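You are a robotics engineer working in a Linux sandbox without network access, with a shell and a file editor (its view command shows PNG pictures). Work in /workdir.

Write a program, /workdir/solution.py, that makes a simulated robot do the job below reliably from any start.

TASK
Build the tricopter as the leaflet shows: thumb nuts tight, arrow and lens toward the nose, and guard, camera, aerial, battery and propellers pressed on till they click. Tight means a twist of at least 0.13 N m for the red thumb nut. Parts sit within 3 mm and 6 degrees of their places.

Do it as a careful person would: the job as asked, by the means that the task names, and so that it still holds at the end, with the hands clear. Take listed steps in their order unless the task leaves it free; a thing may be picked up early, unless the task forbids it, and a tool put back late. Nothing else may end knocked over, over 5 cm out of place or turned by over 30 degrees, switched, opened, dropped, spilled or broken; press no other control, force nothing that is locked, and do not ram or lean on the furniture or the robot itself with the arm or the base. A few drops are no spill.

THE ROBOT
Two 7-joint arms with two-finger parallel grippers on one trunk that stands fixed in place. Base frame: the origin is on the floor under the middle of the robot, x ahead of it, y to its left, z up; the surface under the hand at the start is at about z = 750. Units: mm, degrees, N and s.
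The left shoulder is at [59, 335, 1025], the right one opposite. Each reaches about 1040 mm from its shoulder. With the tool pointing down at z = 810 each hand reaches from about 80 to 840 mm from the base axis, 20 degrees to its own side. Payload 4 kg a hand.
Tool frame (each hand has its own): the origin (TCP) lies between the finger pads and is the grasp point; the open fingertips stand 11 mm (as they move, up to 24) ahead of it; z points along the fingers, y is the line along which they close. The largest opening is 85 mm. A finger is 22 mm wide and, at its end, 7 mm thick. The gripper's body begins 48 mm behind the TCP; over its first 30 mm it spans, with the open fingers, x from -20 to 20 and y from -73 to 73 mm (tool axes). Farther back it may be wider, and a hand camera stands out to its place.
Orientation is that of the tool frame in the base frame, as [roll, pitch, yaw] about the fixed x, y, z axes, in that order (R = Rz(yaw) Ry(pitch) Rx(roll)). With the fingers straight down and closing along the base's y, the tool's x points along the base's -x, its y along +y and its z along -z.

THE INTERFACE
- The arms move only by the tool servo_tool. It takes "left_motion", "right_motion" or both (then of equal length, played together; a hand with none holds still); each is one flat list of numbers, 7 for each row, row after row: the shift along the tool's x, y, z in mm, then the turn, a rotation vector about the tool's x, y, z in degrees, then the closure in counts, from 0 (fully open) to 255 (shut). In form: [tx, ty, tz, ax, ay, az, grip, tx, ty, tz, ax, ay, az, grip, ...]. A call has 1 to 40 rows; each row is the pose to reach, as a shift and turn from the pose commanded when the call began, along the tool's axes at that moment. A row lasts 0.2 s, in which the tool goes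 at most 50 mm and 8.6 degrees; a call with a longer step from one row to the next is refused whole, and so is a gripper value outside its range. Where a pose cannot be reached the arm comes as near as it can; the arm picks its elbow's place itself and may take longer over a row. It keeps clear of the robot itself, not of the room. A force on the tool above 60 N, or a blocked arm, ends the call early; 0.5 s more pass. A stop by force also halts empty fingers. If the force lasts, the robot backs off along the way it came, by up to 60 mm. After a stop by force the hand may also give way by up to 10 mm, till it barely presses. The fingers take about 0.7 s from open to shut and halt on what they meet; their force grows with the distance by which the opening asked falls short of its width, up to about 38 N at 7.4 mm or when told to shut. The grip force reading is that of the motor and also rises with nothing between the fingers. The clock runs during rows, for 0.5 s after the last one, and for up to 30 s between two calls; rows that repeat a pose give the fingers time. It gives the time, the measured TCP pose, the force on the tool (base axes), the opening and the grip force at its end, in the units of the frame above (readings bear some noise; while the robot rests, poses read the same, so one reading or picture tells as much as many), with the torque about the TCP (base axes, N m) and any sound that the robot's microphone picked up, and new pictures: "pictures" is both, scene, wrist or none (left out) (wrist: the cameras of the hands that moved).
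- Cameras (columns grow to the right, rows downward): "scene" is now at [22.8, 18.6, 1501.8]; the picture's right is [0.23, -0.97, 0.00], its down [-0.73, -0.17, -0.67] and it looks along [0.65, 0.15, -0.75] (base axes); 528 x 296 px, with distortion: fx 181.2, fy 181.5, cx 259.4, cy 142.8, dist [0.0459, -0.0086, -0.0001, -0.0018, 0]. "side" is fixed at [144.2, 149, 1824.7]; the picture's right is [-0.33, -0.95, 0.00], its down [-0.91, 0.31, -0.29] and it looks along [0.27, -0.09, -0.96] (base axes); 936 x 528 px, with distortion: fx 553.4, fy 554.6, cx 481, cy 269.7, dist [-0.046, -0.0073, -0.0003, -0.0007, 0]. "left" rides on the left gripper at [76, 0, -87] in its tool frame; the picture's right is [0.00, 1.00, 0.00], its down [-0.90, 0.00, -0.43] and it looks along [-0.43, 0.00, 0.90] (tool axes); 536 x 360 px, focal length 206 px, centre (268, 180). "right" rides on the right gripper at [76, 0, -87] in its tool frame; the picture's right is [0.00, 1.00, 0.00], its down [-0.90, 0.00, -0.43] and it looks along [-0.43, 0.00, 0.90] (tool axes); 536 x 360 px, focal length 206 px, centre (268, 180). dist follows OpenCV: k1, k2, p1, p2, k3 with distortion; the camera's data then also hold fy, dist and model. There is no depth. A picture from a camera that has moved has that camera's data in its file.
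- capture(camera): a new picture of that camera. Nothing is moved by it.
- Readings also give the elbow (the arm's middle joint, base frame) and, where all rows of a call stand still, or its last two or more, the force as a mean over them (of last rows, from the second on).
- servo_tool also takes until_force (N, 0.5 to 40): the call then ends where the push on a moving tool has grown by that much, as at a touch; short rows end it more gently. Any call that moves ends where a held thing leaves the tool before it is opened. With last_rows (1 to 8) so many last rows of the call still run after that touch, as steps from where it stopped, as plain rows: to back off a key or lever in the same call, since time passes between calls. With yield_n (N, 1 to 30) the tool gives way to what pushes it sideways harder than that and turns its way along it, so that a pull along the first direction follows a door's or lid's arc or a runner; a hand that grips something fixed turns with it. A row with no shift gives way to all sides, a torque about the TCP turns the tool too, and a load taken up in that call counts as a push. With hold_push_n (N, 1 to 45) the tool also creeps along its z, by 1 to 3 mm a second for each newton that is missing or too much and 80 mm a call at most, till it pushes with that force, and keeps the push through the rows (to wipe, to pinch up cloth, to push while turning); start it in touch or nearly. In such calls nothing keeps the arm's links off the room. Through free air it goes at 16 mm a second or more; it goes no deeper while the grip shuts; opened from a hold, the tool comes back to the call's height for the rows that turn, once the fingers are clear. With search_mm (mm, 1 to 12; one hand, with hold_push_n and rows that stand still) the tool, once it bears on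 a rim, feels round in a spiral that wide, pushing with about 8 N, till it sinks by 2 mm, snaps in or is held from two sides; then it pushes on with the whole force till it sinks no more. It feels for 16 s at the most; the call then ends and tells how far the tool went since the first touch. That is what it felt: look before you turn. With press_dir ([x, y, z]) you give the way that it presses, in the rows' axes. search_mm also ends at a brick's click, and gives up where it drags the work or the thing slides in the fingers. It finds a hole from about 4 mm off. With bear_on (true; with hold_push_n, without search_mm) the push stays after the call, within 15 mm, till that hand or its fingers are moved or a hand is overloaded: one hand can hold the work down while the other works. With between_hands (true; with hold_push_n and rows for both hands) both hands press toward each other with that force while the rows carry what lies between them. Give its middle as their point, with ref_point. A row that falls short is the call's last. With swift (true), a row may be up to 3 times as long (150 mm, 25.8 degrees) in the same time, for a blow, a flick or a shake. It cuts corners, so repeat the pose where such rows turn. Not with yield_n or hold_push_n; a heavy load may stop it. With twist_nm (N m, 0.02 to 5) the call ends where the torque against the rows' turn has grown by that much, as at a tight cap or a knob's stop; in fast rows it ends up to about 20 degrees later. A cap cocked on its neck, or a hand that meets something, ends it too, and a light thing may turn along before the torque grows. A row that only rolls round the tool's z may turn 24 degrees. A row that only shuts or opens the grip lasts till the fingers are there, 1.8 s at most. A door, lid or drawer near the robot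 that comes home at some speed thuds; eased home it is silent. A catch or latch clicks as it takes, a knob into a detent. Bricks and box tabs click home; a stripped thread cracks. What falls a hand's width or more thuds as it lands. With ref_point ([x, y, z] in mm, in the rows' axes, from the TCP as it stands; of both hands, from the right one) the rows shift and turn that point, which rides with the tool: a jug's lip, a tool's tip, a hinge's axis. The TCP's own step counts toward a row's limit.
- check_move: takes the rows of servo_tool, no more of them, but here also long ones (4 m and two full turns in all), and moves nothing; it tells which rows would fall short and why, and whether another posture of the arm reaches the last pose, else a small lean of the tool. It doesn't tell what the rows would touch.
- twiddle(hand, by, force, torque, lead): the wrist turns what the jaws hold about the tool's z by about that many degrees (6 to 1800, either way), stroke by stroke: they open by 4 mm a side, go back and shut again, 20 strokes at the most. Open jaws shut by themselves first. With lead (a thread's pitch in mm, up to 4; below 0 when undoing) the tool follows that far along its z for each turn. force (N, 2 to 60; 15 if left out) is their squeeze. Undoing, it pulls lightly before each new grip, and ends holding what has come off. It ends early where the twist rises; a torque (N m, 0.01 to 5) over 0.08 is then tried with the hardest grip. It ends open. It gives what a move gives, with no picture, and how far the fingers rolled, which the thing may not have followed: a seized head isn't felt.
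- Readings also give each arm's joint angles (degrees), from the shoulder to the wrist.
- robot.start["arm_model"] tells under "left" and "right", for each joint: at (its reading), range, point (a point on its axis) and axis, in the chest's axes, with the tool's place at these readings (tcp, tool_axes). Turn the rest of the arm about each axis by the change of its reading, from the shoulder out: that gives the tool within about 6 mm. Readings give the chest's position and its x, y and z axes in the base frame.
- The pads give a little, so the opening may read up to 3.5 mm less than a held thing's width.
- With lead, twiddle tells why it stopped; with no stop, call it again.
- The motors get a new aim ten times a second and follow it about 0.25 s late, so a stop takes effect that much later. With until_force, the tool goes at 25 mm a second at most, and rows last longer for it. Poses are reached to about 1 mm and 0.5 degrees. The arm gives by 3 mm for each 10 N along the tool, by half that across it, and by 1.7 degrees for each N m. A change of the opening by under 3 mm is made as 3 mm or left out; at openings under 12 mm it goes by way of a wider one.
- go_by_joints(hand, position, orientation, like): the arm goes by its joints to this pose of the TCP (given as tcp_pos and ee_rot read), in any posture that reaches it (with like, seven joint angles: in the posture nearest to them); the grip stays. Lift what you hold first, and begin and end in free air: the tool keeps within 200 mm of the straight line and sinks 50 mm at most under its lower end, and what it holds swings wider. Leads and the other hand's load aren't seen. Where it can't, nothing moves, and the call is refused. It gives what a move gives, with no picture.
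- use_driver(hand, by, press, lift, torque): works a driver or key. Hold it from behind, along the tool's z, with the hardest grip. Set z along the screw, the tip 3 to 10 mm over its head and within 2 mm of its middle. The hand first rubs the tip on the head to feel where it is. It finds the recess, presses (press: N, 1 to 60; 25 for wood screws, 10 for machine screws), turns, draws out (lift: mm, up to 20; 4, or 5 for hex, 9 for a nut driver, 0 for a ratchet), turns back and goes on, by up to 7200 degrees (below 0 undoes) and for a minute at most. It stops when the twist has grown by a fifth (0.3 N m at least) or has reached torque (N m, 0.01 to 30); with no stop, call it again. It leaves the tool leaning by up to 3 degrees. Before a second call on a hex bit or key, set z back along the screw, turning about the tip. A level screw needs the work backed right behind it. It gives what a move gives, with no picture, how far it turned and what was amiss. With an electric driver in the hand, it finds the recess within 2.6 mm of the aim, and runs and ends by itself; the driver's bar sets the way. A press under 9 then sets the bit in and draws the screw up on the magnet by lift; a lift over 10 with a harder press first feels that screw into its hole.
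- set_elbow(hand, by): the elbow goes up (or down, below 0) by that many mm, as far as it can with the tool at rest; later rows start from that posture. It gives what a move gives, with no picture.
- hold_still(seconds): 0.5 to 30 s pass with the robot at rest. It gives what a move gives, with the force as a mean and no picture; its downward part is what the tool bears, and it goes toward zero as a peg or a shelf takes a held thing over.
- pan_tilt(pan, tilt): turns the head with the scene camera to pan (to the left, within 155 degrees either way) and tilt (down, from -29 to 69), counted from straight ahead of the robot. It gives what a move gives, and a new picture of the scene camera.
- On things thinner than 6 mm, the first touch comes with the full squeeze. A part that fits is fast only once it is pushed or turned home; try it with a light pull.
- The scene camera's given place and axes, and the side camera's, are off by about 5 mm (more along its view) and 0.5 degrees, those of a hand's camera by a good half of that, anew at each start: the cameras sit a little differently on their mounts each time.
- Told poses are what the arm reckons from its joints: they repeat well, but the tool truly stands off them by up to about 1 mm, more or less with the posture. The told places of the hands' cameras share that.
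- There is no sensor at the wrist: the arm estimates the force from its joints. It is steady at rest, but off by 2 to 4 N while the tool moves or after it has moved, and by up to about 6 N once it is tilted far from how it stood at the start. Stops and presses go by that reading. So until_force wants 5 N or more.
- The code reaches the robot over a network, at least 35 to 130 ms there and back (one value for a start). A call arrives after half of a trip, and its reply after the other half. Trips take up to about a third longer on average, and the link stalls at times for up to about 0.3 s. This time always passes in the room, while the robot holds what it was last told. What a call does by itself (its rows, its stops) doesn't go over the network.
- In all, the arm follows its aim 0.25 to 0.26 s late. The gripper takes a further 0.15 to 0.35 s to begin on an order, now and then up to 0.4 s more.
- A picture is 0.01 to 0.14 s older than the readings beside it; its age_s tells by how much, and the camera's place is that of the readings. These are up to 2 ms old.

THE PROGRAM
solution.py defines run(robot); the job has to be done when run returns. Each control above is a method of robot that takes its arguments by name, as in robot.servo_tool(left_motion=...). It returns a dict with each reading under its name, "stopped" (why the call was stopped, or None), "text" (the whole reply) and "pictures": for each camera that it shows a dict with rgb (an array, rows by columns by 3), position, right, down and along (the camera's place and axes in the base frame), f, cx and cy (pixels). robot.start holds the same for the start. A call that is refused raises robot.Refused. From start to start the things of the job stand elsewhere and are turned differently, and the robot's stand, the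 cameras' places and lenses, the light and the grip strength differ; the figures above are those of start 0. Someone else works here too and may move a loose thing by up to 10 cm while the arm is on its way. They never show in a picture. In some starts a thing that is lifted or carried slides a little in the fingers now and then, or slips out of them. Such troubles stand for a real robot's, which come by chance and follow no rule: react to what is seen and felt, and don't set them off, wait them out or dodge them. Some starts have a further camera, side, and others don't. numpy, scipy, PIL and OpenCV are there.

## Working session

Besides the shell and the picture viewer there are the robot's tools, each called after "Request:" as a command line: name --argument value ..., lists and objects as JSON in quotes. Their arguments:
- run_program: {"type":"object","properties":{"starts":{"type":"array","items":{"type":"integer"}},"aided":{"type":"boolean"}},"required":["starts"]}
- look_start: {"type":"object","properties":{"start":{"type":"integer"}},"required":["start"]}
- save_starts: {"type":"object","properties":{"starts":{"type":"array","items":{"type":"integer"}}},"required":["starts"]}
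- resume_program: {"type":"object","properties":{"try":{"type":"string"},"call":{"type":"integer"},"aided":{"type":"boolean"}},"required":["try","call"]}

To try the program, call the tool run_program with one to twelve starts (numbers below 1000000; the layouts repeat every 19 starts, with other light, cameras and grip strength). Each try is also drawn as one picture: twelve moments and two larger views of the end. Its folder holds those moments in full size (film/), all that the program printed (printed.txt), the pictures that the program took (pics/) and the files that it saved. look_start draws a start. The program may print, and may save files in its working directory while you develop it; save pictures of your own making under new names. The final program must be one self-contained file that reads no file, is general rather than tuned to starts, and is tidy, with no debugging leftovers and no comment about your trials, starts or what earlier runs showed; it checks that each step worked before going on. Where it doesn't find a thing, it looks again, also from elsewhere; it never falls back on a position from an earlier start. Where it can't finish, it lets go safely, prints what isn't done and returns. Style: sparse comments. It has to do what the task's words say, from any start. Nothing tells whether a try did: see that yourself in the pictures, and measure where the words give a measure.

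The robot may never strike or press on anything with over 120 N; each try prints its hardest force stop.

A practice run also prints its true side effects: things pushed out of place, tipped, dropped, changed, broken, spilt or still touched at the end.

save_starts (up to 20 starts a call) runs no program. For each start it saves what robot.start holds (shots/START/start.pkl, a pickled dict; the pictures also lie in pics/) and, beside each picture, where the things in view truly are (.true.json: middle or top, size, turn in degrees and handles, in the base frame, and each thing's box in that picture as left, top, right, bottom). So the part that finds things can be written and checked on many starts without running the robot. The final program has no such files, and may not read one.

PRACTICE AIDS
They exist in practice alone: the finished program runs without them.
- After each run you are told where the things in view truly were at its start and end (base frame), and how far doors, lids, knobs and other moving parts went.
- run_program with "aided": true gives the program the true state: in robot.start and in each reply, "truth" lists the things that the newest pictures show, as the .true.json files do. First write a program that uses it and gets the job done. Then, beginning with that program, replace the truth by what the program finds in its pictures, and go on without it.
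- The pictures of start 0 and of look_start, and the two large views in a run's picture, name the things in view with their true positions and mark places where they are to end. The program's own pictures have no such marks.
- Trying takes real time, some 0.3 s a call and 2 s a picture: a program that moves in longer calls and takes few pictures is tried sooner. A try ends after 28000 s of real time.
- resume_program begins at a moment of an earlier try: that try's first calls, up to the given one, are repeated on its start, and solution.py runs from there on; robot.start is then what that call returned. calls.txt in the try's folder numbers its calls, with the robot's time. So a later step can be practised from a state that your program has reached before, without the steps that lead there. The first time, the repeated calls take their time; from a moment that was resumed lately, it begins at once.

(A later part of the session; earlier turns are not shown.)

```bash
cd /workdir && cat src/c_parts.py
```

```text
# ---------------------------------------------------------------- the gripper

MOUNT = pose((76.29, 0, -87.14), np.array([[0, -0.90267, -0.43036], [1, 0, 0], [0, -0.43036, 0.90267]]))


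def finger_reach(opening):
    """How far the fingertips stand ahead of the TCP."""
    return np.sqrt(57.5 ** 2 - (opening / 2 - 5.7) ** 2) - 33.2


def gripper(opening):
    return gripper_at(round(opening * 2) / 2)


@functools.cache
def gripper_at(opening):
    s, half, tip = Shape(), opening / 2, finger_reach(opening)
    knuckle, swing = np.array([half + 7.7, tip - 44.5]), np.radians(45 * (1 - opening / 85))
    elbow = np.array([30.6 + 31.8 * np.cos(swing - 0.13), -83 + 31.8 * np.sin(swing - 0.13)])
    heel = knuckle + [18, -6.5]
    back = ((half + 5, tip - 1), (half + 9, tip - 2), (half + 14, tip - 10), (half + 15, tip - 40),
            (half + 5, tip - 40))

    def joint(centre, r, width):
        return [(x, *p) for p in circle(*centre, r, 8) for x in (-width, width)]

    pieces = [lifted(rectangle(-11, 11, half, half + 7.5), tip - 38, tip),
              [(x, *p) for x in (-7.5, 7.5) for p in back],
              joint(knuckle, 6.5, 19.5) + joint((13.2, -77), 7.5, 19.5),
              joint(knuckle, 6.5, 14) + joint(heel, 6.5, 14),
              joint(heel, 6.5, 14) + joint(elbow, 10, 14)]
    s.solids = [np.array(piece, float) * [1, side, 1] for piece in pieces for side in (-1, 1)]
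    s.solids.append(np.r_[lifted(rectangle(-31, 31, -20, 20), -63), lifted(circle(0, 0, 39), -80, -150)])
    return s.done()


def jaw_outline():
    """Edges of the open fingers as the hand's camera sees them, in the tool's frame."""
    s, facing = Shape(0.7), unit([1, 0, -1])
    for a, b, out in (((-11, 42.78, -23), (-11, 42.78, 5), -X - Y),
                      ((-6, 42.6, 10.55), (6, 42.6, 10.55), Z - Y),
                      ((10, 43.5, 8.69), (10, 48, 8.69), X + Z),
                      ((7.5, 55.69, -22.5), (7.5, 55.6, -9.3), Y),
                      ((19.5, 20.68, -59.8), (19.5, 29.92, -49), Z - Y),
                      ((13.5, 70.51, -56.8), (13.5, 72.34, -42), Y),
                      ((14.23, 8.49, -51), (14.23, 12.99, -51), X + Z),
                      ((14.23, 7.49, -51), (11.29, 1.5, -51), X + Z)):
        for mirror in (X + Y + Z, X - Y + Z):
            s.line(a * mirror, b * mirror, facing, facing, out * mirror, 'dark', inset=0)
    return s.done()


# ---------------------------------------------------------------- the parts (z up from their feet, x to the nose)

ARM_HEADINGS = (90, -90, 180)
STUD, MOTOR = 37.0, 105.2
PINS = ((42, 16), (42, -16), (74, 16), (74, -16))
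POST, SOCKET = (-36, -32), (107.7, 0)


def frame_shape():
    s = Shape(2.0)
    s.prism(np.array([(-50, -50), (22, -50), (44, -30), (44, 30), (22, 50), (-50, 50)], float), 0, 3)
    s.prism(rectangle(39, 124, -30, 30), 0, 3)
    for side in (1, -1):
        border = (np.array([(-22, -50), (22, -50), (44, -30), (98, -30)]) * [1, side])[::side]
        for a, b in zip(border, border[1:]):
            s.wall(a, b, 0, 3, 'dark')
        for x0, x1, y0, y1 in ((-64, -24, 51, 64.5), (-64, -51, 22, 51), (100, 137.5, 30.5, 44),
                               (124.5, 137.5, 16, 31)):
            s.prism(rectangle(x0, x1, *sorted((side * y0, side * y1))), 0, 5.5)
        s.face(rectangle(45, 95, *sorted((side * 36, side * 52))), 0, 'light')
    s.wall((-50, 20), (-50, -20), 0, 3, 'dark')
    s.wall((124, -14), (124, 14), 0, 3, 'dark')
    for x, y in PINS:
        s.rod(x, y, 1.8, 3, 25, 'any', ends=())
    for angle in ARM_HEADINGS:
        x, y, _ = turn(Z * angle) @ X
        s.rod(STUD * x, STUD * y, 2.5, 3, 19.5, 'any', ends=())
        s.rod(17 * x, 17 * y, 2.3, 3, 10)
    s.rod(*POST, 3, 3, 10.5, 'brass', ends=(1,))
    s.prism(rectangle(SOCKET[0] - 12.3, SOCKET[0] + 12.3, -13, 13), 3, 9.5, 'navy')
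    s.face(rectangle(-45, 20, -45, 45), 3, 'dark')
    s.face(rectangle(45, 92, -26, 26), 3, 'dark')
    s.skin(np.array([(SOCKET[0] + x, y, 9.5) for x, y in circle(0, 0, 11, 4)]), Z, 'navy')
    return s.done()


def arm_shape():
    s = Shape()
    s.prism(rectangle(10.8, 53, -8, 8), 3, 11.1)
    s.prism(rectangle(52, MOTOR, -8, 8), 0, 11.1)
    for a, b, z in (((10.8, 8), (10.8, -8), 3), ((10.8, -8), (53, -8), 3), ((53, 8), (10.8, 8), 3),
                    ((53, -8), (90, -8), 0), ((90, 8), (53, 8), 0)):
        s.wall(a, b, z, 11.1, 'navy')
    s.rod(MOTOR, 0, 14.5, 0, 11.1, 'navy')
    s.rod(MOTOR, 0, 10, 11, 15)
    s.rod(MOTOR, 0, 11.5, 15, 26, 'dark', ends=(1,))
    s.rod(MOTOR, 0, 10.7, 26, 27.8, 'dark', ends=(1,))
    s.ring(MOTOR, 0, 4.6, 28.3, 'light')
    s.rod(MOTOR, 0, 1.8, 27.8, 37)
    holes = [square(x, 0, 5.5) for x in (17, STUD)]
    for hole in holes:
        s.mark(hole, 11.1, 'dark')
    s.prism(rectangle(59, 80.3, -5.75, 5.75), 11, 14.4, 'red')
    s.face(rectangle(11, 58, -7, 7), 11.1, 'navy', holes)
    s.face(rectangle(60, 79, -5, 5), 14.4, 'red')
    s.skin(lifted(circle(MOTOR, 0, 8), 27.8), Z, 'dark')
    return s.done()


def plate_shape():
    s = Shape()
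    s.prism(rectangle(-24.2, 30.1, -17.6, 17.6), 0, 12, 'any', crease=True)
    s.mark(rectangle(-21, 26.9, -14.4, 14.4), 12, 'any')
    for angle in ARM_HEADINGS:
        tab, root = Shape(), 24.2 if angle == 180 else 17.6
        outline = rectangle(root, 46.3, -9, 9)
        tab.prism(outline, 0, 3.9)
        for a, b in zip(outline, outline[1:]):
            tab.wall(a, b, 0, 3.9, 'any', crease=True)
        tab.mark(square(STUD, 0, 5.6), 3.9, 'dark')
        tab.face(rectangle(root, 33, -8, 8), 3.9, 'any')
        s.add(tab, flat(0, 0, 0, angle))
    return s.done()


def washer_shape(ink, radius, z0, z1, foot, bore, mouth):
    s = Shape(1.1)
    s.rod(0, 0, radius, z0, z1, ink, crease=ink == 'yellow')
    s.rod(0, 0, foot, 0, z0)
    s.ring(0, 0, bore, mouth, 'dark')
    s.skin(lifted(circle(0, 0, (radius + bore) / 2), z1), Z, ink)
    s.sleeve(radius, np.linspace(z0, z1, 4)[1:3], ink)
    return s.done()


def board_shape():
    s = Shape()
    s.prism(square(0, 0, 42), 0, 1.9, 'green')
    holes = [square(x, y, 4.3) for x in (-16, 16) for y in (-16, 16)]
    arrow = np.array([(-1, -2.25), (7.9, -2.25), (7.9, -6.9), (18.3, 0), (7.9, 6.9), (7.9, 2.25), (-1, 2.25)])
    chip = square(-10, 0, 10)
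    for hole in holes:
        s.mark(hole, 1.9, 'dark')
    for y in (15.5, -21):
        s.prism(rectangle(-7.9, 7.9, y, y + 5.5), 1.9, 8, 'light')
    s.mark(chip, 2.7, 'dark')
    s.mark(arrow, 1.9, 'light')
    s.face(rectangle(-20, 20, -14, 14), 1.9, 'green', [arrow, chip])
    s.face(arrow, 1.9, 'light')
    s.skin(lifted(circle(-10, 0, 3, 6), 2.7), Z, 'dark')
    return s.done()


def guard_shape():
    s = Shape()
    s.prism(square(0, 0, 45.1), 10.5, 18, 'orange', crease=True)
    s.solids.append(np.r_[lifted(square(0, 0, 45.1), 18), lifted(square(0, 0, 14), 20)])
    for x, y in square(0, 0, 32):
        s.rod(x, y, 4.8, 0, 10.5, 'orange', ends=(-1,))
    s.face(square(0, 0, 42), 20, 'orange')
    return s.done()


def battery_shape():
    s = Shape()
    corner = np.array([(23.85, 12.8), (22.75, 13.9)])
    outline = np.r_[corner, corner[::-1] * [-1, 1], -corner, corner[::-1] * [1, -1]]
    s.prism(outline, 0.6, 17.1, 'any', crease=True, solid=False)
    s.solids.append(np.r_[lifted(outline, 0.6, 17.1), lifted(rectangle(-22.9, 22.9, -12.9, 12.9), 0, 19)])
    for end in (1, -1):
        s.wall((-12 * end, -13.9 * end), (12 * end, -13.9 * end), 0.6, 17.1, 'blue')
        s.line((12.1 * end, -12.9, 19), (12.1 * end, 12.9, 19), Z, Z, X * end, 'blue')
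        s.line((22.9 * end, -12.9, 19), (22.9 * end, 12.9, 19), Z, Z, X * end, 'any')
        for side in (1, -1):
            s.line((12 * end, 13.9 * side, 1), (12 * end, 13.9 * side, 17), Y * side, Y * side, X * end, 'blue')
        s.skin(np.array([(18 * end, y, 19) for y in range(-9, 10, 3)]), Z, 'any')
        s.skin(np.array([(x, 13.9 * end, z) for x in (-8, 0, 8) for z in (6, 13)]), Y * end, 'blue')
        s.skin(np.array([(x, y * end, 19) for x, y in ((10, 11), (7, 11), (4, 11), (10.5, 8))]), Z, 'blue')
    return s.done()


def camera_shape():
    s, barrel = Shape(1.5), Shape(0.8)
    s.prism(rectangle(-8.6, 8.6, -9.1, 9.1), 0, 20.3, 'any', crease=True)
    s.face(square(0, 0, 12), 20.3, 'any')
    for normal in (-X, Y, -Y):
        s.skin(np.array([9 * normal + a * np.cross(normal, Z) + z * Z for a in (-4, 4) for z in (7, 14)]), normal, 'dark')
    barrel.rod(0, 0, 6.15, 8.6, 18.6, 'any', ends=(1,))
    barrel.sleeve(6.15, (11, 13.5, 16), 'dark')
    s.add(barrel, pose((0, 0, 13.1), turn(Y * 90)))
    return s.done()


def aerial_shape():
    s = Shape(1.2)
    s.rod(0, 0, 6.25, 0, 8.6, 'brass', ends=(-1,))
    s.rod(0, 0, 6.6, 8.6, 33.8, 'any')
    s.ring(0, 0, 4, 37, 'any')
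    s.solids.append(np.r_[lifted(circle(0, 0, 6.6), 33.8), lifted(circle(0, 0, 4), 37)])
    s.sleeve(6.25, (2, 4.3, 6.6), 'brass')
    s.sleeve(6.6, (14, 22, 30), 'light')
    return s.done()


def propeller_shape():
    s, blade = Shape(), Shape()
    s.rod(0, 0, 6.4, 0, 12.5, 'lime')
    s.rod(0, 0, 4, 12.5, 14)
    angles = np.radians(np.arange(-150, 151, 15.0))
    x, y = 23.8 + np.where(np.cos(angles) > 0, 21.4, 20.4) * np.cos(angles), 6.5 * np.sin(angles)
    border, normal = np.c_[x, y, 6.75 + 0.35 * y], unit([0, -0.35, 1])
    for a, b in zip(border, border[1:]):
        blade.line(a, b, normal, normal, unit(np.cross(b - a, normal)), 'lime', inset=0)
    blade.solids.append(np.r_[border - 0.4 * Z, border + 0.1 * Z])
    blade.skin(np.array([(x, y, 6.85 + 0.35 * y) for x in range(14, 39, 6) for y in (-2, 2)]), normal, 'lime')
    for angle in (0, 180):
        s.add(blade, flat(0, 0, 0, angle))
    s.skin(lifted(circle(0, 0, 2.5, 4), 14), Z, 'lime')
    return s.done()


def leaflet_shape():
    s, card = Shape(6.0), Shape(6.0)
    card.mark(rectangle(0, 300, -211, 211), 0, 'any')
    card.solids = [lifted(rectangle(up, up + 20, -213, 213), -4, 0) for up in range(0, 300, 20)]
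    s.add(card, pose((0, 0, 2), turn(Y * -62)))
    return s.done()


def block_shape():
    s = Shape()
    s.prism(square(0, 0, 28), 0, 10, 'any', crease=True)
    s.face(square(0, 0, 26), 10, 'brass')
    return s.done()


UPRIGHT, ON_END, ON_SIDE, OVER = np.eye(3), turn(Y * 90), turn(X * 90), turn(Y * 180)

# A way to grip a part: the width, the face (x0, x1, z0, z1) and the best x on it, in a frame whose y is the squeeze.
Hold = collections.namedtuple('Hold', 'width face aim frame', defaults=(0, np.eye(4)))


class Kind:
    """A sort of part. spot: the ink, place and size of the patch that it is found by; period: the turn after
    which it looks the same (0 if round); rests: the ways it lies, each with the height that it lies at."""

    def __init__(self, name, shape, count, spot, period, holds=(), rests=((UPRIGHT, 0),)):
        self.name, self.shape, self.count, self.period, self.holds = name, shape, count, period, holds
        self.ink, self.anchor, self.blur = INKS.index(spot[0]), np.array(spot[1], float), spot[2]
        self.turns = np.array([flat(0, 0, 0, yaw) for yaw in range(0, 360, period or 15)])
        self.rests = []
        for rotation, height in rests:
            x, y, _ = rotation @ self.anchor
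            self.rests.append(pose((-x, -y, height - (shape.corners @ rotation[2]).min()), rotation))
        self.table_rests = [rest for rest, (_, height) in zip(self.rests, rests) if not height]


FRAME = Kind('frame', frame_shape(), 1, ('navy', (*SOCKET, 9), 9), 360)
ARM = Kind('motor arm', arm_shape(), 3, ('red', (69.6, 0, 14), 5), 360, [Hold(16, (42, 88, 0, 11), 63)])
PLATE = Kind('clamp plate', plate_shape(), 1, ('any', (0, 0, 6), 14), 360,
             [Hold(35.2, (-24, 30, 4, 12)), Hold(54.3, (-17, 17, 4, 12), 0, flat(2.95, 0, 0, 90))])
NUT = Kind('thumb nut', washer_shape('red', 11.25, 5, 14.8, 7, 2.3, 15.5), 3, ('red', (0, 0, 12), 6), 0,
           [Hold(22.5, (0, 0, 4, 15))])
SLEEVE = Kind('sleeve', washer_shape('yellow', 6, 0.7, 11.8, 5.5, 2, 11.8), 4, ('yellow', (0, 0, 8), 3.5), 0,
              [Hold(12, (0, 0, 0, 12))])
BOARD = Kind('board', board_shape(), 1, ('green', (0, 0, 2), 11), 360, [Hold(42, (-8, 8, 0, 8))],
             ((UPRIGHT, 10), (UPRIGHT, 0)))
GUARD = Kind('guard', guard_shape(), 1, ('orange', (0, 0, 17), 12), 90, [Hold(45.1, (-22, 22, 10.5, 18))])
AERIAL = Kind('aerial', aerial_shape(), 1, ('brass', (0, 0, 4.3), 3), 0, [Hold(13.2, (0, 0, 10, 34))],
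              ((ON_END, 0), (UPRIGHT, 0)))
CAMERA = Kind('camera', camera_shape(), 1, ('dark', (2, 0, 13), 6), 360, [Hold(18.2, (-8, 8, 0, 20))])
BATTERY = Kind('battery', battery_shape(), 1, ('blue', (0, 0, 15), 8), 180, [Hold(27.8, (-22, 22, 0, 19))])
PROPELLER = Kind('propeller', propeller_shape(), 3, ('lime', (0, 0, 8), 14), 180, [Hold(12.8, (0, 0, 0, 12.5))])
KINDS = (ARM, GUARD, BOARD, PROPELLER, BATTERY, NUT, SLEEVE, AERIAL, PLATE, CAMERA)
BLOCK = Kind('block under the board', block_shape(), 1, ('brass', (0, 0, 10), 9), 360,
             [Hold(28, (-14, 14, 0, 10), 0, flat(0, 0, 0, yaw)) for yaw in (0, 90)])
LEAFLET = leaflet_shape()

# A part's place on the frame; entry: how far above it the part first meets its pins; click: whether it is pressed on.
Seat = collections.namedtuple('Seat', 'name kind T entry click', defaults=(False,))
SIDES = dict(zip(('left', 'right', 'tail'), ARM_HEADINGS))
STEPS = ([Seat(f'{side} motor arm', ARM, flat(0, 0, 0, yaw), 18) for side, yaw in SIDES.items()],
         [Seat('clamp plate', PLATE, flat(0, 0, 11.5), 10)],
         [Seat(f'{side} thumb nut', NUT, flat(0, 0, 15.6, yaw) @ flat(STUD, 0, 0), 5) for side, yaw in SIDES.items()],
         [Seat(f'sleeve {k}', SLEEVE, flat(x, y, 3.5), 23) for k, (x, y) in enumerate(PINS, 1)],
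         [Seat('board', BOARD, flat(58, 0, 15.6), 11)],
         [Seat('guard', GUARD, flat(58, 0, 17.5), 9, True)],
         [Seat('aerial', AERIAL, flat(*POST, 3.5), 8, True)],
         [Seat('camera', CAMERA, flat(*SOCKET, 3.5), 6.5, True)],
         [Seat('battery', BATTERY, flat(2.95, 0, 15.4), 9, True)],
         [Seat(f'{side} propeller', PROPELLER, flat(0, 0, 28, yaw) @ flat(MOTOR, 0, 0), 9, True)
          for side, yaw in SIDES.items()])
```

```bash
cd /workdir && cat src/d_vision.py src/e_search.py
```

```text
# ---------------------------------------------------------------- seeing

def hue_of(rgb):
    r, g, b = np.moveaxis(rgb, -1, 0)
    return np.degrees(np.arctan2(np.sqrt(3) * (g - b), 2 * r - g - b))


def likeness(rgb, ink, ceiling):
    """How well colours (1 is the table's grey) match an ink, from 0 to 1; a channel at the ceiling may be brighter."""
    name = INKS[ink]
    top, low = rgb.max(-1), rgb.min(-1)
    if name in HUES:
        centre, width = HUES[name]
        off = np.minimum(*(abs(wrap(hue_of(c) - centre)) for c in (rgb, np.where(rgb > ceiling, 1.4 * rgb, rgb))))
        return ramp(off, 1.7 * width, 0.8 * width) * ramp((top - low) / (top + 0.08), 0.1, 0.28)
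    if name == 'dark':
        return ramp(top, 0.85, 0.55)
    pale = ramp((top - low) / (top + 0.08), 0.35, 0.2)
    return pale * {'light': ramp(low, 0.7, 1.2), 'table': ramp(low, 0.25, 0.5), 'any': 1}[name]


class View:
    """A picture, its camera's pose, and the things known to stand in the way of sight."""

    def __init__(self, rgb, camera, lens, blockers=(), table=TABLE):
        self.camera, self.lens, self.blockers, self.table = camera, lens, list(blockers), table
        self.rgb = np.float32(rgb)
        lower = self.rgb[:self.rgb.shape[0] * 2 // 3:3, ::3].reshape(-1, 3)
        pale = lower[(np.ptp(lower, axis=1) < 0.25 * lower.max(1)) & (lower.min(1) > 50) & (lower.max(1) < 245)]
        grey = np.median(pale / pale.mean(1)[:, None], axis=0) * np.median(pale.mean(1)) if len(pale) > 200 else 128
        self.rgb, self.ceiling = np.float32(self.rgb / grey), 248 / grey
        self.size = np.array(rgb.shape[1::-1])
        self.cache = {}

    @property
    def eye(self):
        return self.camera[:3, 3]

    def project(self, points):
        p = (points - self.eye) @ self.camera[:3, :3]
        return p[..., :2] / np.maximum(p[..., 2:], 1.0) * self.lens[0] + self.lens[1:]

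    def on_level(self, pixels, z):
        pixels = np.asarray(pixels, float)
        ray = np.concatenate([(pixels - self.lens[1:]) / self.lens[0], np.ones_like(pixels[..., :1])], -1)
        ray = ray @ self.camera[:3, :3].T
        return self.eye + ray * (z - self.eye[2]) / np.minimum(ray[..., 2:], -1e-3)

    def sample(self, pixels):
        return cv2.remap(self.rgb, np.float32(pixels), None, cv2.INTER_CUBIC, borderMode=cv2.BORDER_REPLICATE)

    def sees(self, points, others=(), border=3):
        pixels = self.project(points)
        seen = ((pixels > border) & (pixels < self.size - 1 - border)).all(1)
        for shape, T, margin in self.blockers + list(others):
            if seen.any():
                seen[seen] = ~shape.hides(T, points[seen], self.eye, margin)
        return seen

    def mask(self, others=()):
        """1 where nothing known is in the way."""
        mask = np.ones(self.rgb.shape[:2], np.uint8)
        for shape, T, _ in self.blockers + list(others):
            for solid in shape.solids:
                pixels = np.clip(self.project(apply(T, solid)), -4000, 4000)
                cv2.fillConvexPoly(mask, cv2.convexHull(np.int32(np.rint(pixels))), 0)
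        return cv2.erode(mask, np.ones((5, 5)))

    def ink_map(self, ink):
        if ink not in self.cache:
            self.cache[ink] = np.float32(likeness(cv2.GaussianBlur(self.rgb, (0, 0), 0.6), ink, self.ceiling))
        return self.cache[ink]

    def edge_maps(self):
        if 'edges' not in self.cache:
            smooth = np.sqrt(np.maximum(cv2.GaussianBlur(self.rgb, (0, 0), 0.7), 0) + 0.05)
            gx, gy = (cv2.Sobel(smooth, cv2.CV_32F, *d, scale=1 / 8) for d in ((1, 0), (0, 1)))
            maps = []
            for a in np.arange(8) * np.pi / 8:
                across, along = (norm(gx * np.cos(b) + gy * np.sin(b)) for b in (a, a + np.pi / 2))
                strength = np.float32(ramp(across - along, 0.008, 0.05))
                maps.append(cv2.GaussianBlur(cv2.dilate(strength, np.ones((2, 2))), (2 * 2 + 1,) * 2, 0.9))
            self.cache['edges'] = np.array(maps)
        return self.cache['edges']


def outline_in(view, shape, T, others=(), most=1000):
    """The shape's edge points that the view shows: points, pixels, outward normals and inks."""
    e, R = shape.edges, T[:3, :3]
    points = apply(T, e[:, :3])
    along, face1, face2, out = (e[:, k:k + 3] @ R.T for k in (3, 6, 9, 12))
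    sight = unit(view.eye - points)
    side = unit(np.cross(along, sight)) * e[:, 16:17]
    points, out = points + side, out + side
    front1, front2 = (face1 * sight).sum(1) > 0, (face2 * sight).sum(1) > 0
    marked = (face1 == face2).all(1)
    crease = front1 & front2 & ~marked
    keep = np.where(e[:, 16] != 0, abs((along * sight).sum(1)) < 0.97,
                    (front1 != front2) | (marked & ((face1 * sight).sum(1) > 0.3)) | (crease & (e[:, 17] > 0)))
    keep[keep] = np.arange(keep.sum()) % (1 + keep.sum() // most) == 0
    keep[keep] = view.sees(points[keep], [*others, (shape, T, -0.25)])
    points, along, out = points[keep], along[keep], out[keep]
    pixels = view.project(points)
    normal = unit(view.project(points + 0.1 * along) - pixels)[:, ::-1] * [1, -1]
    normal *= np.where(((view.project(points + 0.1 * out) - pixels) * normal).sum(1) < 0, -1, 1)[:, None]
    inks = np.where(crease[keep], INKS.index('any'), e[keep, 15]).astype(int)
    return points, pixels, normal, inks


def find_edges(view, pixels, normal, inks, reach):
    """For each point, the offset along its normal to the best fitting edge in the picture, and that edge's merit."""
    steps = np.arange(-np.ceil(reach) - 2, np.ceil(reach) + 2.1, 0.5)
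    line = pixels[:, None] + normal[:, None] * steps[:, None]
    aside = (normal[:, ::-1] * [0.6, -0.6])[:, None]
    profile = np.maximum((view.sample(line - aside) + view.sample(line + aside)) / 2, 0)
    slope = norm(profile[:, 2:] - profile[:, :-2])
    before, here, after = slope[:, 1:-3], slope[:, 2:-2], slope[:, 3:-1]
    inner, outer = profile[:, :-6], profile[:, 6:]
    level = (inner.mean(-1) + outer.mean(-1)) / 2 + 0.15
    merit = ramp(here / level, 0.05, 0.3) * (0.7 + 0.3 * ramp(here / level, 0.3, 1.2))
    for ink in np.unique(inks):
        rows = inks == ink
        if INKS[ink] in HUES:
            glare = 0.5 * ramp(inner[rows].min(-1), 1.2, 1.5) * (inner[rows].mean(-1) > outer[rows].mean(-1))
            merit[rows] *= ((0.1 + 0.9 * np.maximum(likeness(inner[rows], ink, view.ceiling), glare))
                            * (1 - 0.7 * likeness(outer[rows], ink, np.inf)))
        elif INKS[ink] != 'any':
            rise = (outer[rows].mean(-1) - inner[rows].mean(-1)) / level[rows]
            merit[rows] *= ramp(rise if INKS[ink] == 'dark' else -rise, 0.0, 0.25)
    merit *= (here >= before) & (here > after)
    offset = steps[3:-3] + 0.25 * np.clip((before - after) / np.minimum(before - 2 * here + after, -1e-6), -1, 1)
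    best = (merit * np.exp(-0.5 * (offset / reach) ** 2)).argmax(1)
    rows = np.arange(len(pixels))
    return offset[rows, best], merit[rows, best]


def paint_in(view, shape, T, others=()):
    points = apply(T, shape.paint[:, :3])
    keep = ((shape.paint[:, 3:6] @ T[:3, :3].T) * unit(view.eye - points)).sum(1) > 0.2
    keep[keep] = view.sees(points[keep], [*others, (shape, T, -0.25)])
    return points[keep], shape.paint[keep, 6].astype(int)


class Fit:
    def __init__(self, T, edges=0.0, colour=0.0, count=0, spread=None):
        self.T, self.edges, self.colour, self.count = T, edges, colour, count
        self.spread = np.full(6, 99.0) if spread is None else spread
        self.score = edges * (0.4 + 0.6 * colour) * min(1.0, count / 20)


def edge_terms(view, shape, T, others, reach):
    """The shape's edge points in the view, the pixels each moves by per mm, its offset from an edge, and the merit."""
    points, pixels, normal, inks = outline_in(view, shape, T, others)
    if not len(points):
        return points, points, np.zeros(0), np.zeros(0)
    gain = np.stack([((view.project(points + 0.01 * a) - pixels) * normal).sum(1) / 0.01 for a in (X, Y, Z)], 1)
    return points, gain, *find_edges(view, pixels, normal, inks, reach)


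def levers(points, gain, pivot):
    return np.c_[gain, np.radians(np.cross(points - pivot, gain))]


def drift_of(T, prior):
    return np.r_[T[:3, 3] - prior[:3, 3], turn_of(T[:3, :3] @ prior[:3, :3].T)]


def nudged(T, step):
    return pose(T[:3, 3] + step[:3], turn(step[3:]) @ T[:3, :3])


def toward(T, fit):
    """T moved toward a fit, by as much as that is to be trusted."""
    return nudged(T, drift_of(fit.T, T) * 0.85 * ramp(fit.edges * min(1.0, fit.count / 40), 0.3, 0.8))


def robust_step(terms, slack, drift, reach):
    """The step that best closes the offsets, its spread, and the share of the points that then lie on an edge."""
    J, offset, merit = map(np.concatenate, zip(*terms))
    stiffness, step = np.diag(1 / np.asarray(slack, float) ** 2), np.zeros(len(slack))
    for width in (reach, reach / 2, reach / 3, reach / 3):
        weight = merit / (1 + ((offset - J @ step) / width) ** 2) ** 2
        firmness = J.T @ (J * weight[:, None]) + stiffness
        step = np.linalg.solve(firmness, J.T @ (weight * offset) - stiffness @ drift)
    hits = ramp(merit, 0.05, 0.4) * ramp(abs(offset - J @ step), 1.3, 0.6)
    return step, np.sqrt(np.diag(np.linalg.inv(firmness))), hits


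def refine(shape, T, views, slack, others=(), reaches=(4, 3, 2, 1.5, 1.5), prior=None):
    """Move the shape till its edges lie on the pictures' edges. slack: the play in shift (mm) and turn (degrees)."""
    prior = T if prior is None else prior
    for reach in reaches:
        terms = [edge_terms(view, shape, T, others, reach) for view in views]
        terms = [(levers(points, gain, T[:3, 3]), offset, merit) for points, gain, offset, merit in terms]
        step, spread, hits = robust_step(terms, slack, drift_of(T, prior), reach)
        if not len(hits):
            return Fit(T)
        T = nudged(T, step)
    colours = []
    for view in views:
        points, inks = paint_in(view, shape, T, others)
        colours += [lookup(view.ink_map(ink), view.project(points[inks == ink])).mean() for ink in np.unique(inks)]
    return Fit(T, hits.mean(), np.mean(colours or [1.0]), len(hits), spread)


# ---------------------------------------------------------------- finding

LYING = (6, 6, 0.6, 0.3, 0.3, 10)


def grid(xs, ys):
    return np.stack([*np.meshgrid(xs, ys, indexing='ij'), np.zeros((len(xs), len(ys)))], -1)


def blurred(image, sigma):
    return cv2.GaussianBlur(image, (0, 0), sigma)


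def lookup(image, pixels, *layer):
    u, v = np.rint(np.moveaxis(pixels, -1, 0)).astype(int)
    return image[(*layer, np.clip(v, 0, image.shape[-2] - 1), np.clip(u, 0, image.shape[-1] - 1))]


def agreement(view, shape, T, shifts, others=()):
    """How well the picture shows the shape at T, for each of the shifts."""
    points, _, normal, _ = outline_in(view, shape, T, others, 150)
    if len(points) < 10:
        return np.zeros(len(shifts))
    layer = np.rint(np.arctan2(normal[:, 1], normal[:, 0]) * 8 / np.pi).astype(int) % 8
    edges = lookup(view.edge_maps(), view.project(points + shifts[:, None]), layer).mean(1)
    points, inks = paint_in(view, shape, T, others)
    colours = [lookup(view.ink_map(ink), view.project(points[inks == ink] + shifts[:, None])).mean(1)
               for ink in np.unique(inks)]
    return (edges + 0.1) * (0.2 + np.mean(colours or [0.5], axis=0))


def scan(view, shape, poses, span, others=(), axes=(X, Y), keep=4):
    """The few best places near the given poses, to start a fit from."""
    step = max(1.0, norm(view.eye - poses[0][:3, 3]) / view.lens[0] * 1.2)
    steps = np.arange(-np.ceil(span / step), np.ceil(span / step) + 1) * step
    shifts, found = np.array(list(itertools.product(steps, repeat=len(axes)))) @ np.array(axes), []
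    for T in poses:
        scores = agreement(view, shape, T, shifts, others)
        found.append((scores.max(), shifted(T, shifts[scores.argmax()])))
    chosen = []
    found.sort(key=lambda item: -item[0])
    for score, T in found:
        if (len(chosen) < keep and score > max(0.15, 0.7 * found[0][0])
                and all(norm(turn_of(inv(T) @ U)) > 35 or abs(T[2, 3] - U[2, 3]) > 5 for U in chosen)):
            chosen.append(T)
    return chosen


def calibrate(views):
    """The camera's true place on the hand, from views (in the tool's frame) of the open fingers."""
    outline, steps = jaw_outline(), np.arange(-12, 12.1, 1.0)
    shifts = np.array(list(itertools.product(steps, steps[6:-6], steps)))
    scores = sum(agreement(view, outline, np.eye(4), shifts) for view in views)
    fits = []
    for _ in range(4):
        start = shifts[scores.argmax()]
        scores[norm(shifts - start) < 3] = 0
        fits.append(refine(outline, pose(start), views, (5, 5, 5, 0.4, 0.4, 0.4), reaches=(7, 5, 3, 2, 1.5, 1.5),
                           prior=np.eye(4)))
    return max(fits, key=lambda fit: fit.score)


def calibrate_finely(shots, mount, frame):
    """The camera's place on the hand and the frame's on the table, from shots that show the frame and the fingers."""
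    outline, level = jaw_outline(), flat(*frame[:2, 3], TABLE, yaw_of(frame))
    views = [View(rgb, tool @ mount, lens, [(gripper(85), tool, 2.0)]) for rgb, lens, tool in shots]
    bare = [View(rgb, mount, lens) for rgb, lens, _ in shots]
    for reach in (5, 4, 3, 2, 1.5, 1.5):
        terms = []
        for view, plain, (_, _, tool) in zip(views, bare, shots):
            view.camera, plain.camera = tool @ mount, mount
            points, gain, offset, merit = edge_terms(view, FRAME.shape, frame, (), reach)
            own = -levers(apply(inv(tool), points), gain @ tool[:3, :3], mount[:3, 3])
            terms.append((np.c_[own, levers(points, gain, frame[:3, 3])], offset, merit))
            points, gain, offset, merit = edge_terms(plain, outline, np.eye(4), (), reach)
            own = -levers(points, gain, mount[:3, 3])
            terms.append((np.c_[own, 0 * own], offset, 0.15 * merit))
        step, _, hits = robust_step(terms, (5, 5, 5, 0.5, 0.5, 0.5, 5, 5, 0.15, 0.1, 0.1, 3),
                                    np.r_[drift_of(mount, MOUNT), drift_of(frame, level)], reach)
        mount, frame = nudged(mount, step[:6]), nudged(frame, step[6:])
    LOG('fine', drift_of(mount, MOUNT), 'frame', drift_of(frame, np.eye(4)))  #DEV
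    for view in views:  #DEV
        LOG('  ', round(refine(FRAME.shape, frame, [view], (.01,) * 6, reaches=(1.5,)).score, 2), drift_of(refine(FRAME.shape, frame, [view], (2, 2, 2, .1, .1, 2)).T, frame))  #DEV
    return mount, frame


def spots(view, kind, centre, radius, others):
    """Places where the kind's ink gathers, each with how clear it is."""
    steps = np.arange(-radius - 20, radius + 20, 2.0)
    points = grid(steps, steps) + [*centre[:2], view.table + kind.anchor[2]]
    pixels = np.float32(view.project(points))
    ink = view.ink_map(kind.ink)
    if INKS[kind.ink] == 'any':
        ink = ink * view.edge_maps().max(0)
    elif INKS[kind.ink] == 'dark':
        ink = -0.7 * np.log(view.rgb.max(-1) + 0.1)
    ink, free, ground = (cv2.remap(np.float32(image), pixels, None, cv2.INTER_LINEAR)
                         for image in (ink, view.mask(others), view.ink_map(INKS.index('table'))))
    near, wide = (blurred(ink * free, kind.blur * k) / (blurred(free, kind.blur * k) + 0.1) for k in (0.5, 1.5))
    response = (near - wide) * free * ramp(blurred(ground, 15), 0.1, 0.4)
    peaks = response == cv2.dilate(response, np.ones((2 * int(kind.blur) + 1,) * 2))
    peaks &= (response > 0.07) & (norm(points[..., :2] - centre[:2]) < radius)
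    return list(zip(points[peaks], response[peaks] * ramp(norm(points[peaks] - view.eye), 700, 250)))


def fits_at(view, kind, spot, others):
    """Fits of a part of this kind, lying in any way at about that spot."""
    poses, fits = [], []
    for rest in kind.rests:
        period = kind.period if rest[2, 2] ** 2 > 0.9 else 360
        step = np.clip(300 / kind.shape.radius, 3, 15)
        yaws = np.arange(-21, 22, step) if kind is FRAME else np.arange(0, period or 1, step)
        level = view.on_level(view.project(spot), view.table + apply(rest, kind.anchor)[2])
        poses += [flat(*level[:2], view.table, yaw) @ rest for yaw in yaws]
    for T in scan(view, kind.shape, poses, 3 + kind.blur, others):
        fits.append(refine(kind.shape, T, [view], LYING, others))
        fits[-1].score *= ramp(seen_share(view, kind.shape, fits[-1].T, others), 0.1, 0.8)
    return fits


def alike(kind, A, B, shift=6.0, angle=20.0):
    """Whether two poses put a part of this kind in the same place."""
    if norm(apply(A, kind.shape.centre) - apply(B, kind.shape.centre)) > shift:
        return False
    gap = inv(A) @ B
    return lean_of(gap) < angle and (not kind.period or abs(wrap(yaw_of(gap), kind.period)) < angle)


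def overlaps(shape, T, others):
    points = apply(T, shape.centre + 0.6 * (np.r_[shape.corners, [shape.centre]] - shape.centre))
    return any((other.distance(U, points) < 0).mean() > 0.15 or norm(apply(U, other.centre) - points[-1]) < 11
               for other, U, _ in others if norm(apply(U, other.centre) - points[-1]) < other.radius + shape.radius)


def find(kind, views, count, others, centre, radius):
    """The best supported places of so many parts of a kind."""
    leads = [(clear, spot, view) for view in views for spot, clear in spots(view, kind, centre, radius, others)]
    tried, fits, distinct, chosen = [], [], [], []
    for _, spot, view in sorted(leads, key=lambda lead: -lead[0]):
        if len(tried) < 4 * count + len(views) + 2 and sum(norm(spot - other) < 15 for other in tried) < 2:
            tried.append(spot)
            fits += fits_at(view, kind, spot, others)
    for fit in sorted(fits, key=lambda fit: -fit.score):
        if (len(distinct) < 2 * count + 4 and fit.score > 0.25 and not overlaps(kind.shape, fit.T, others)
                and not any(alike(kind, fit.T, other.T) for other in distinct)):
            distinct.append(fit)
    for fit in sorted((cross_check(fit, kind, views, others) for fit in distinct), key=lambda fit: -fit.score):
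        taken = [(kind.shape, other.T, 0) for other in chosen]
        if len(chosen) < count and not overlaps(kind.shape, fit.T, taken):
            chosen.append(fit)
    return chosen


def seen_share(view, shape, T, others=()):
    return view.sees(apply(T, shape.edges[::7, :3]), others).mean()


def cross_check(fit, kind, views, others):
    """The fit again, over all views that have a good sight of the place."""
    views = [view for view in views if seen_share(view, kind.shape, fit.T, others) > 0.9
             and norm(view.eye - fit.T[:3, 3]) < 420]
    if len(views) < 2:
        fit.score *= 0.85
        return fit
    joint = refine(kind.shape, fit.T, views, LYING, others)
    singles = [refine(kind.shape, joint.T, [view], (2, 2, 0.6, 0.3, 0.3, 2), others, (3, 2, 1.5)) for view in views]
    joint.score = np.mean([single.score for single in singles])
    return joint


def find_leaflet(views, frame):
    """The leaflet stands beyond the nose: first its foot line is found, then its two sides."""

    def best(bases, shifts):
        scores = [sum(agreement(view, LEAFLET, T, shifts @ T[:3, :3].T) for view in views) for T in bases]
        i, k = np.unravel_index(np.argmax(scores), np.shape(scores))
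        return bases[i] @ pose(shifts[k])

    T = best([frame @ flat(260, 0, 0, yaw) for yaw in range(-16, 17)],
             grid(np.arange(-90, 90, 2.0), np.arange(-120, 121, 40.0)).reshape(-1, 3))
    for span in (200, 40):
        T = best([T @ flat(0, 0, 0, yaw) for yaw in (-0.7, 0, 0.7)],
                 grid(np.arange(-4, 5, 2.0), np.arange(-span, span + 1, 2.0)).reshape(-1, 3))
    return refine(LEAFLET, T, views, (5, 5, 0.5, 0.1, 2, 1))
```

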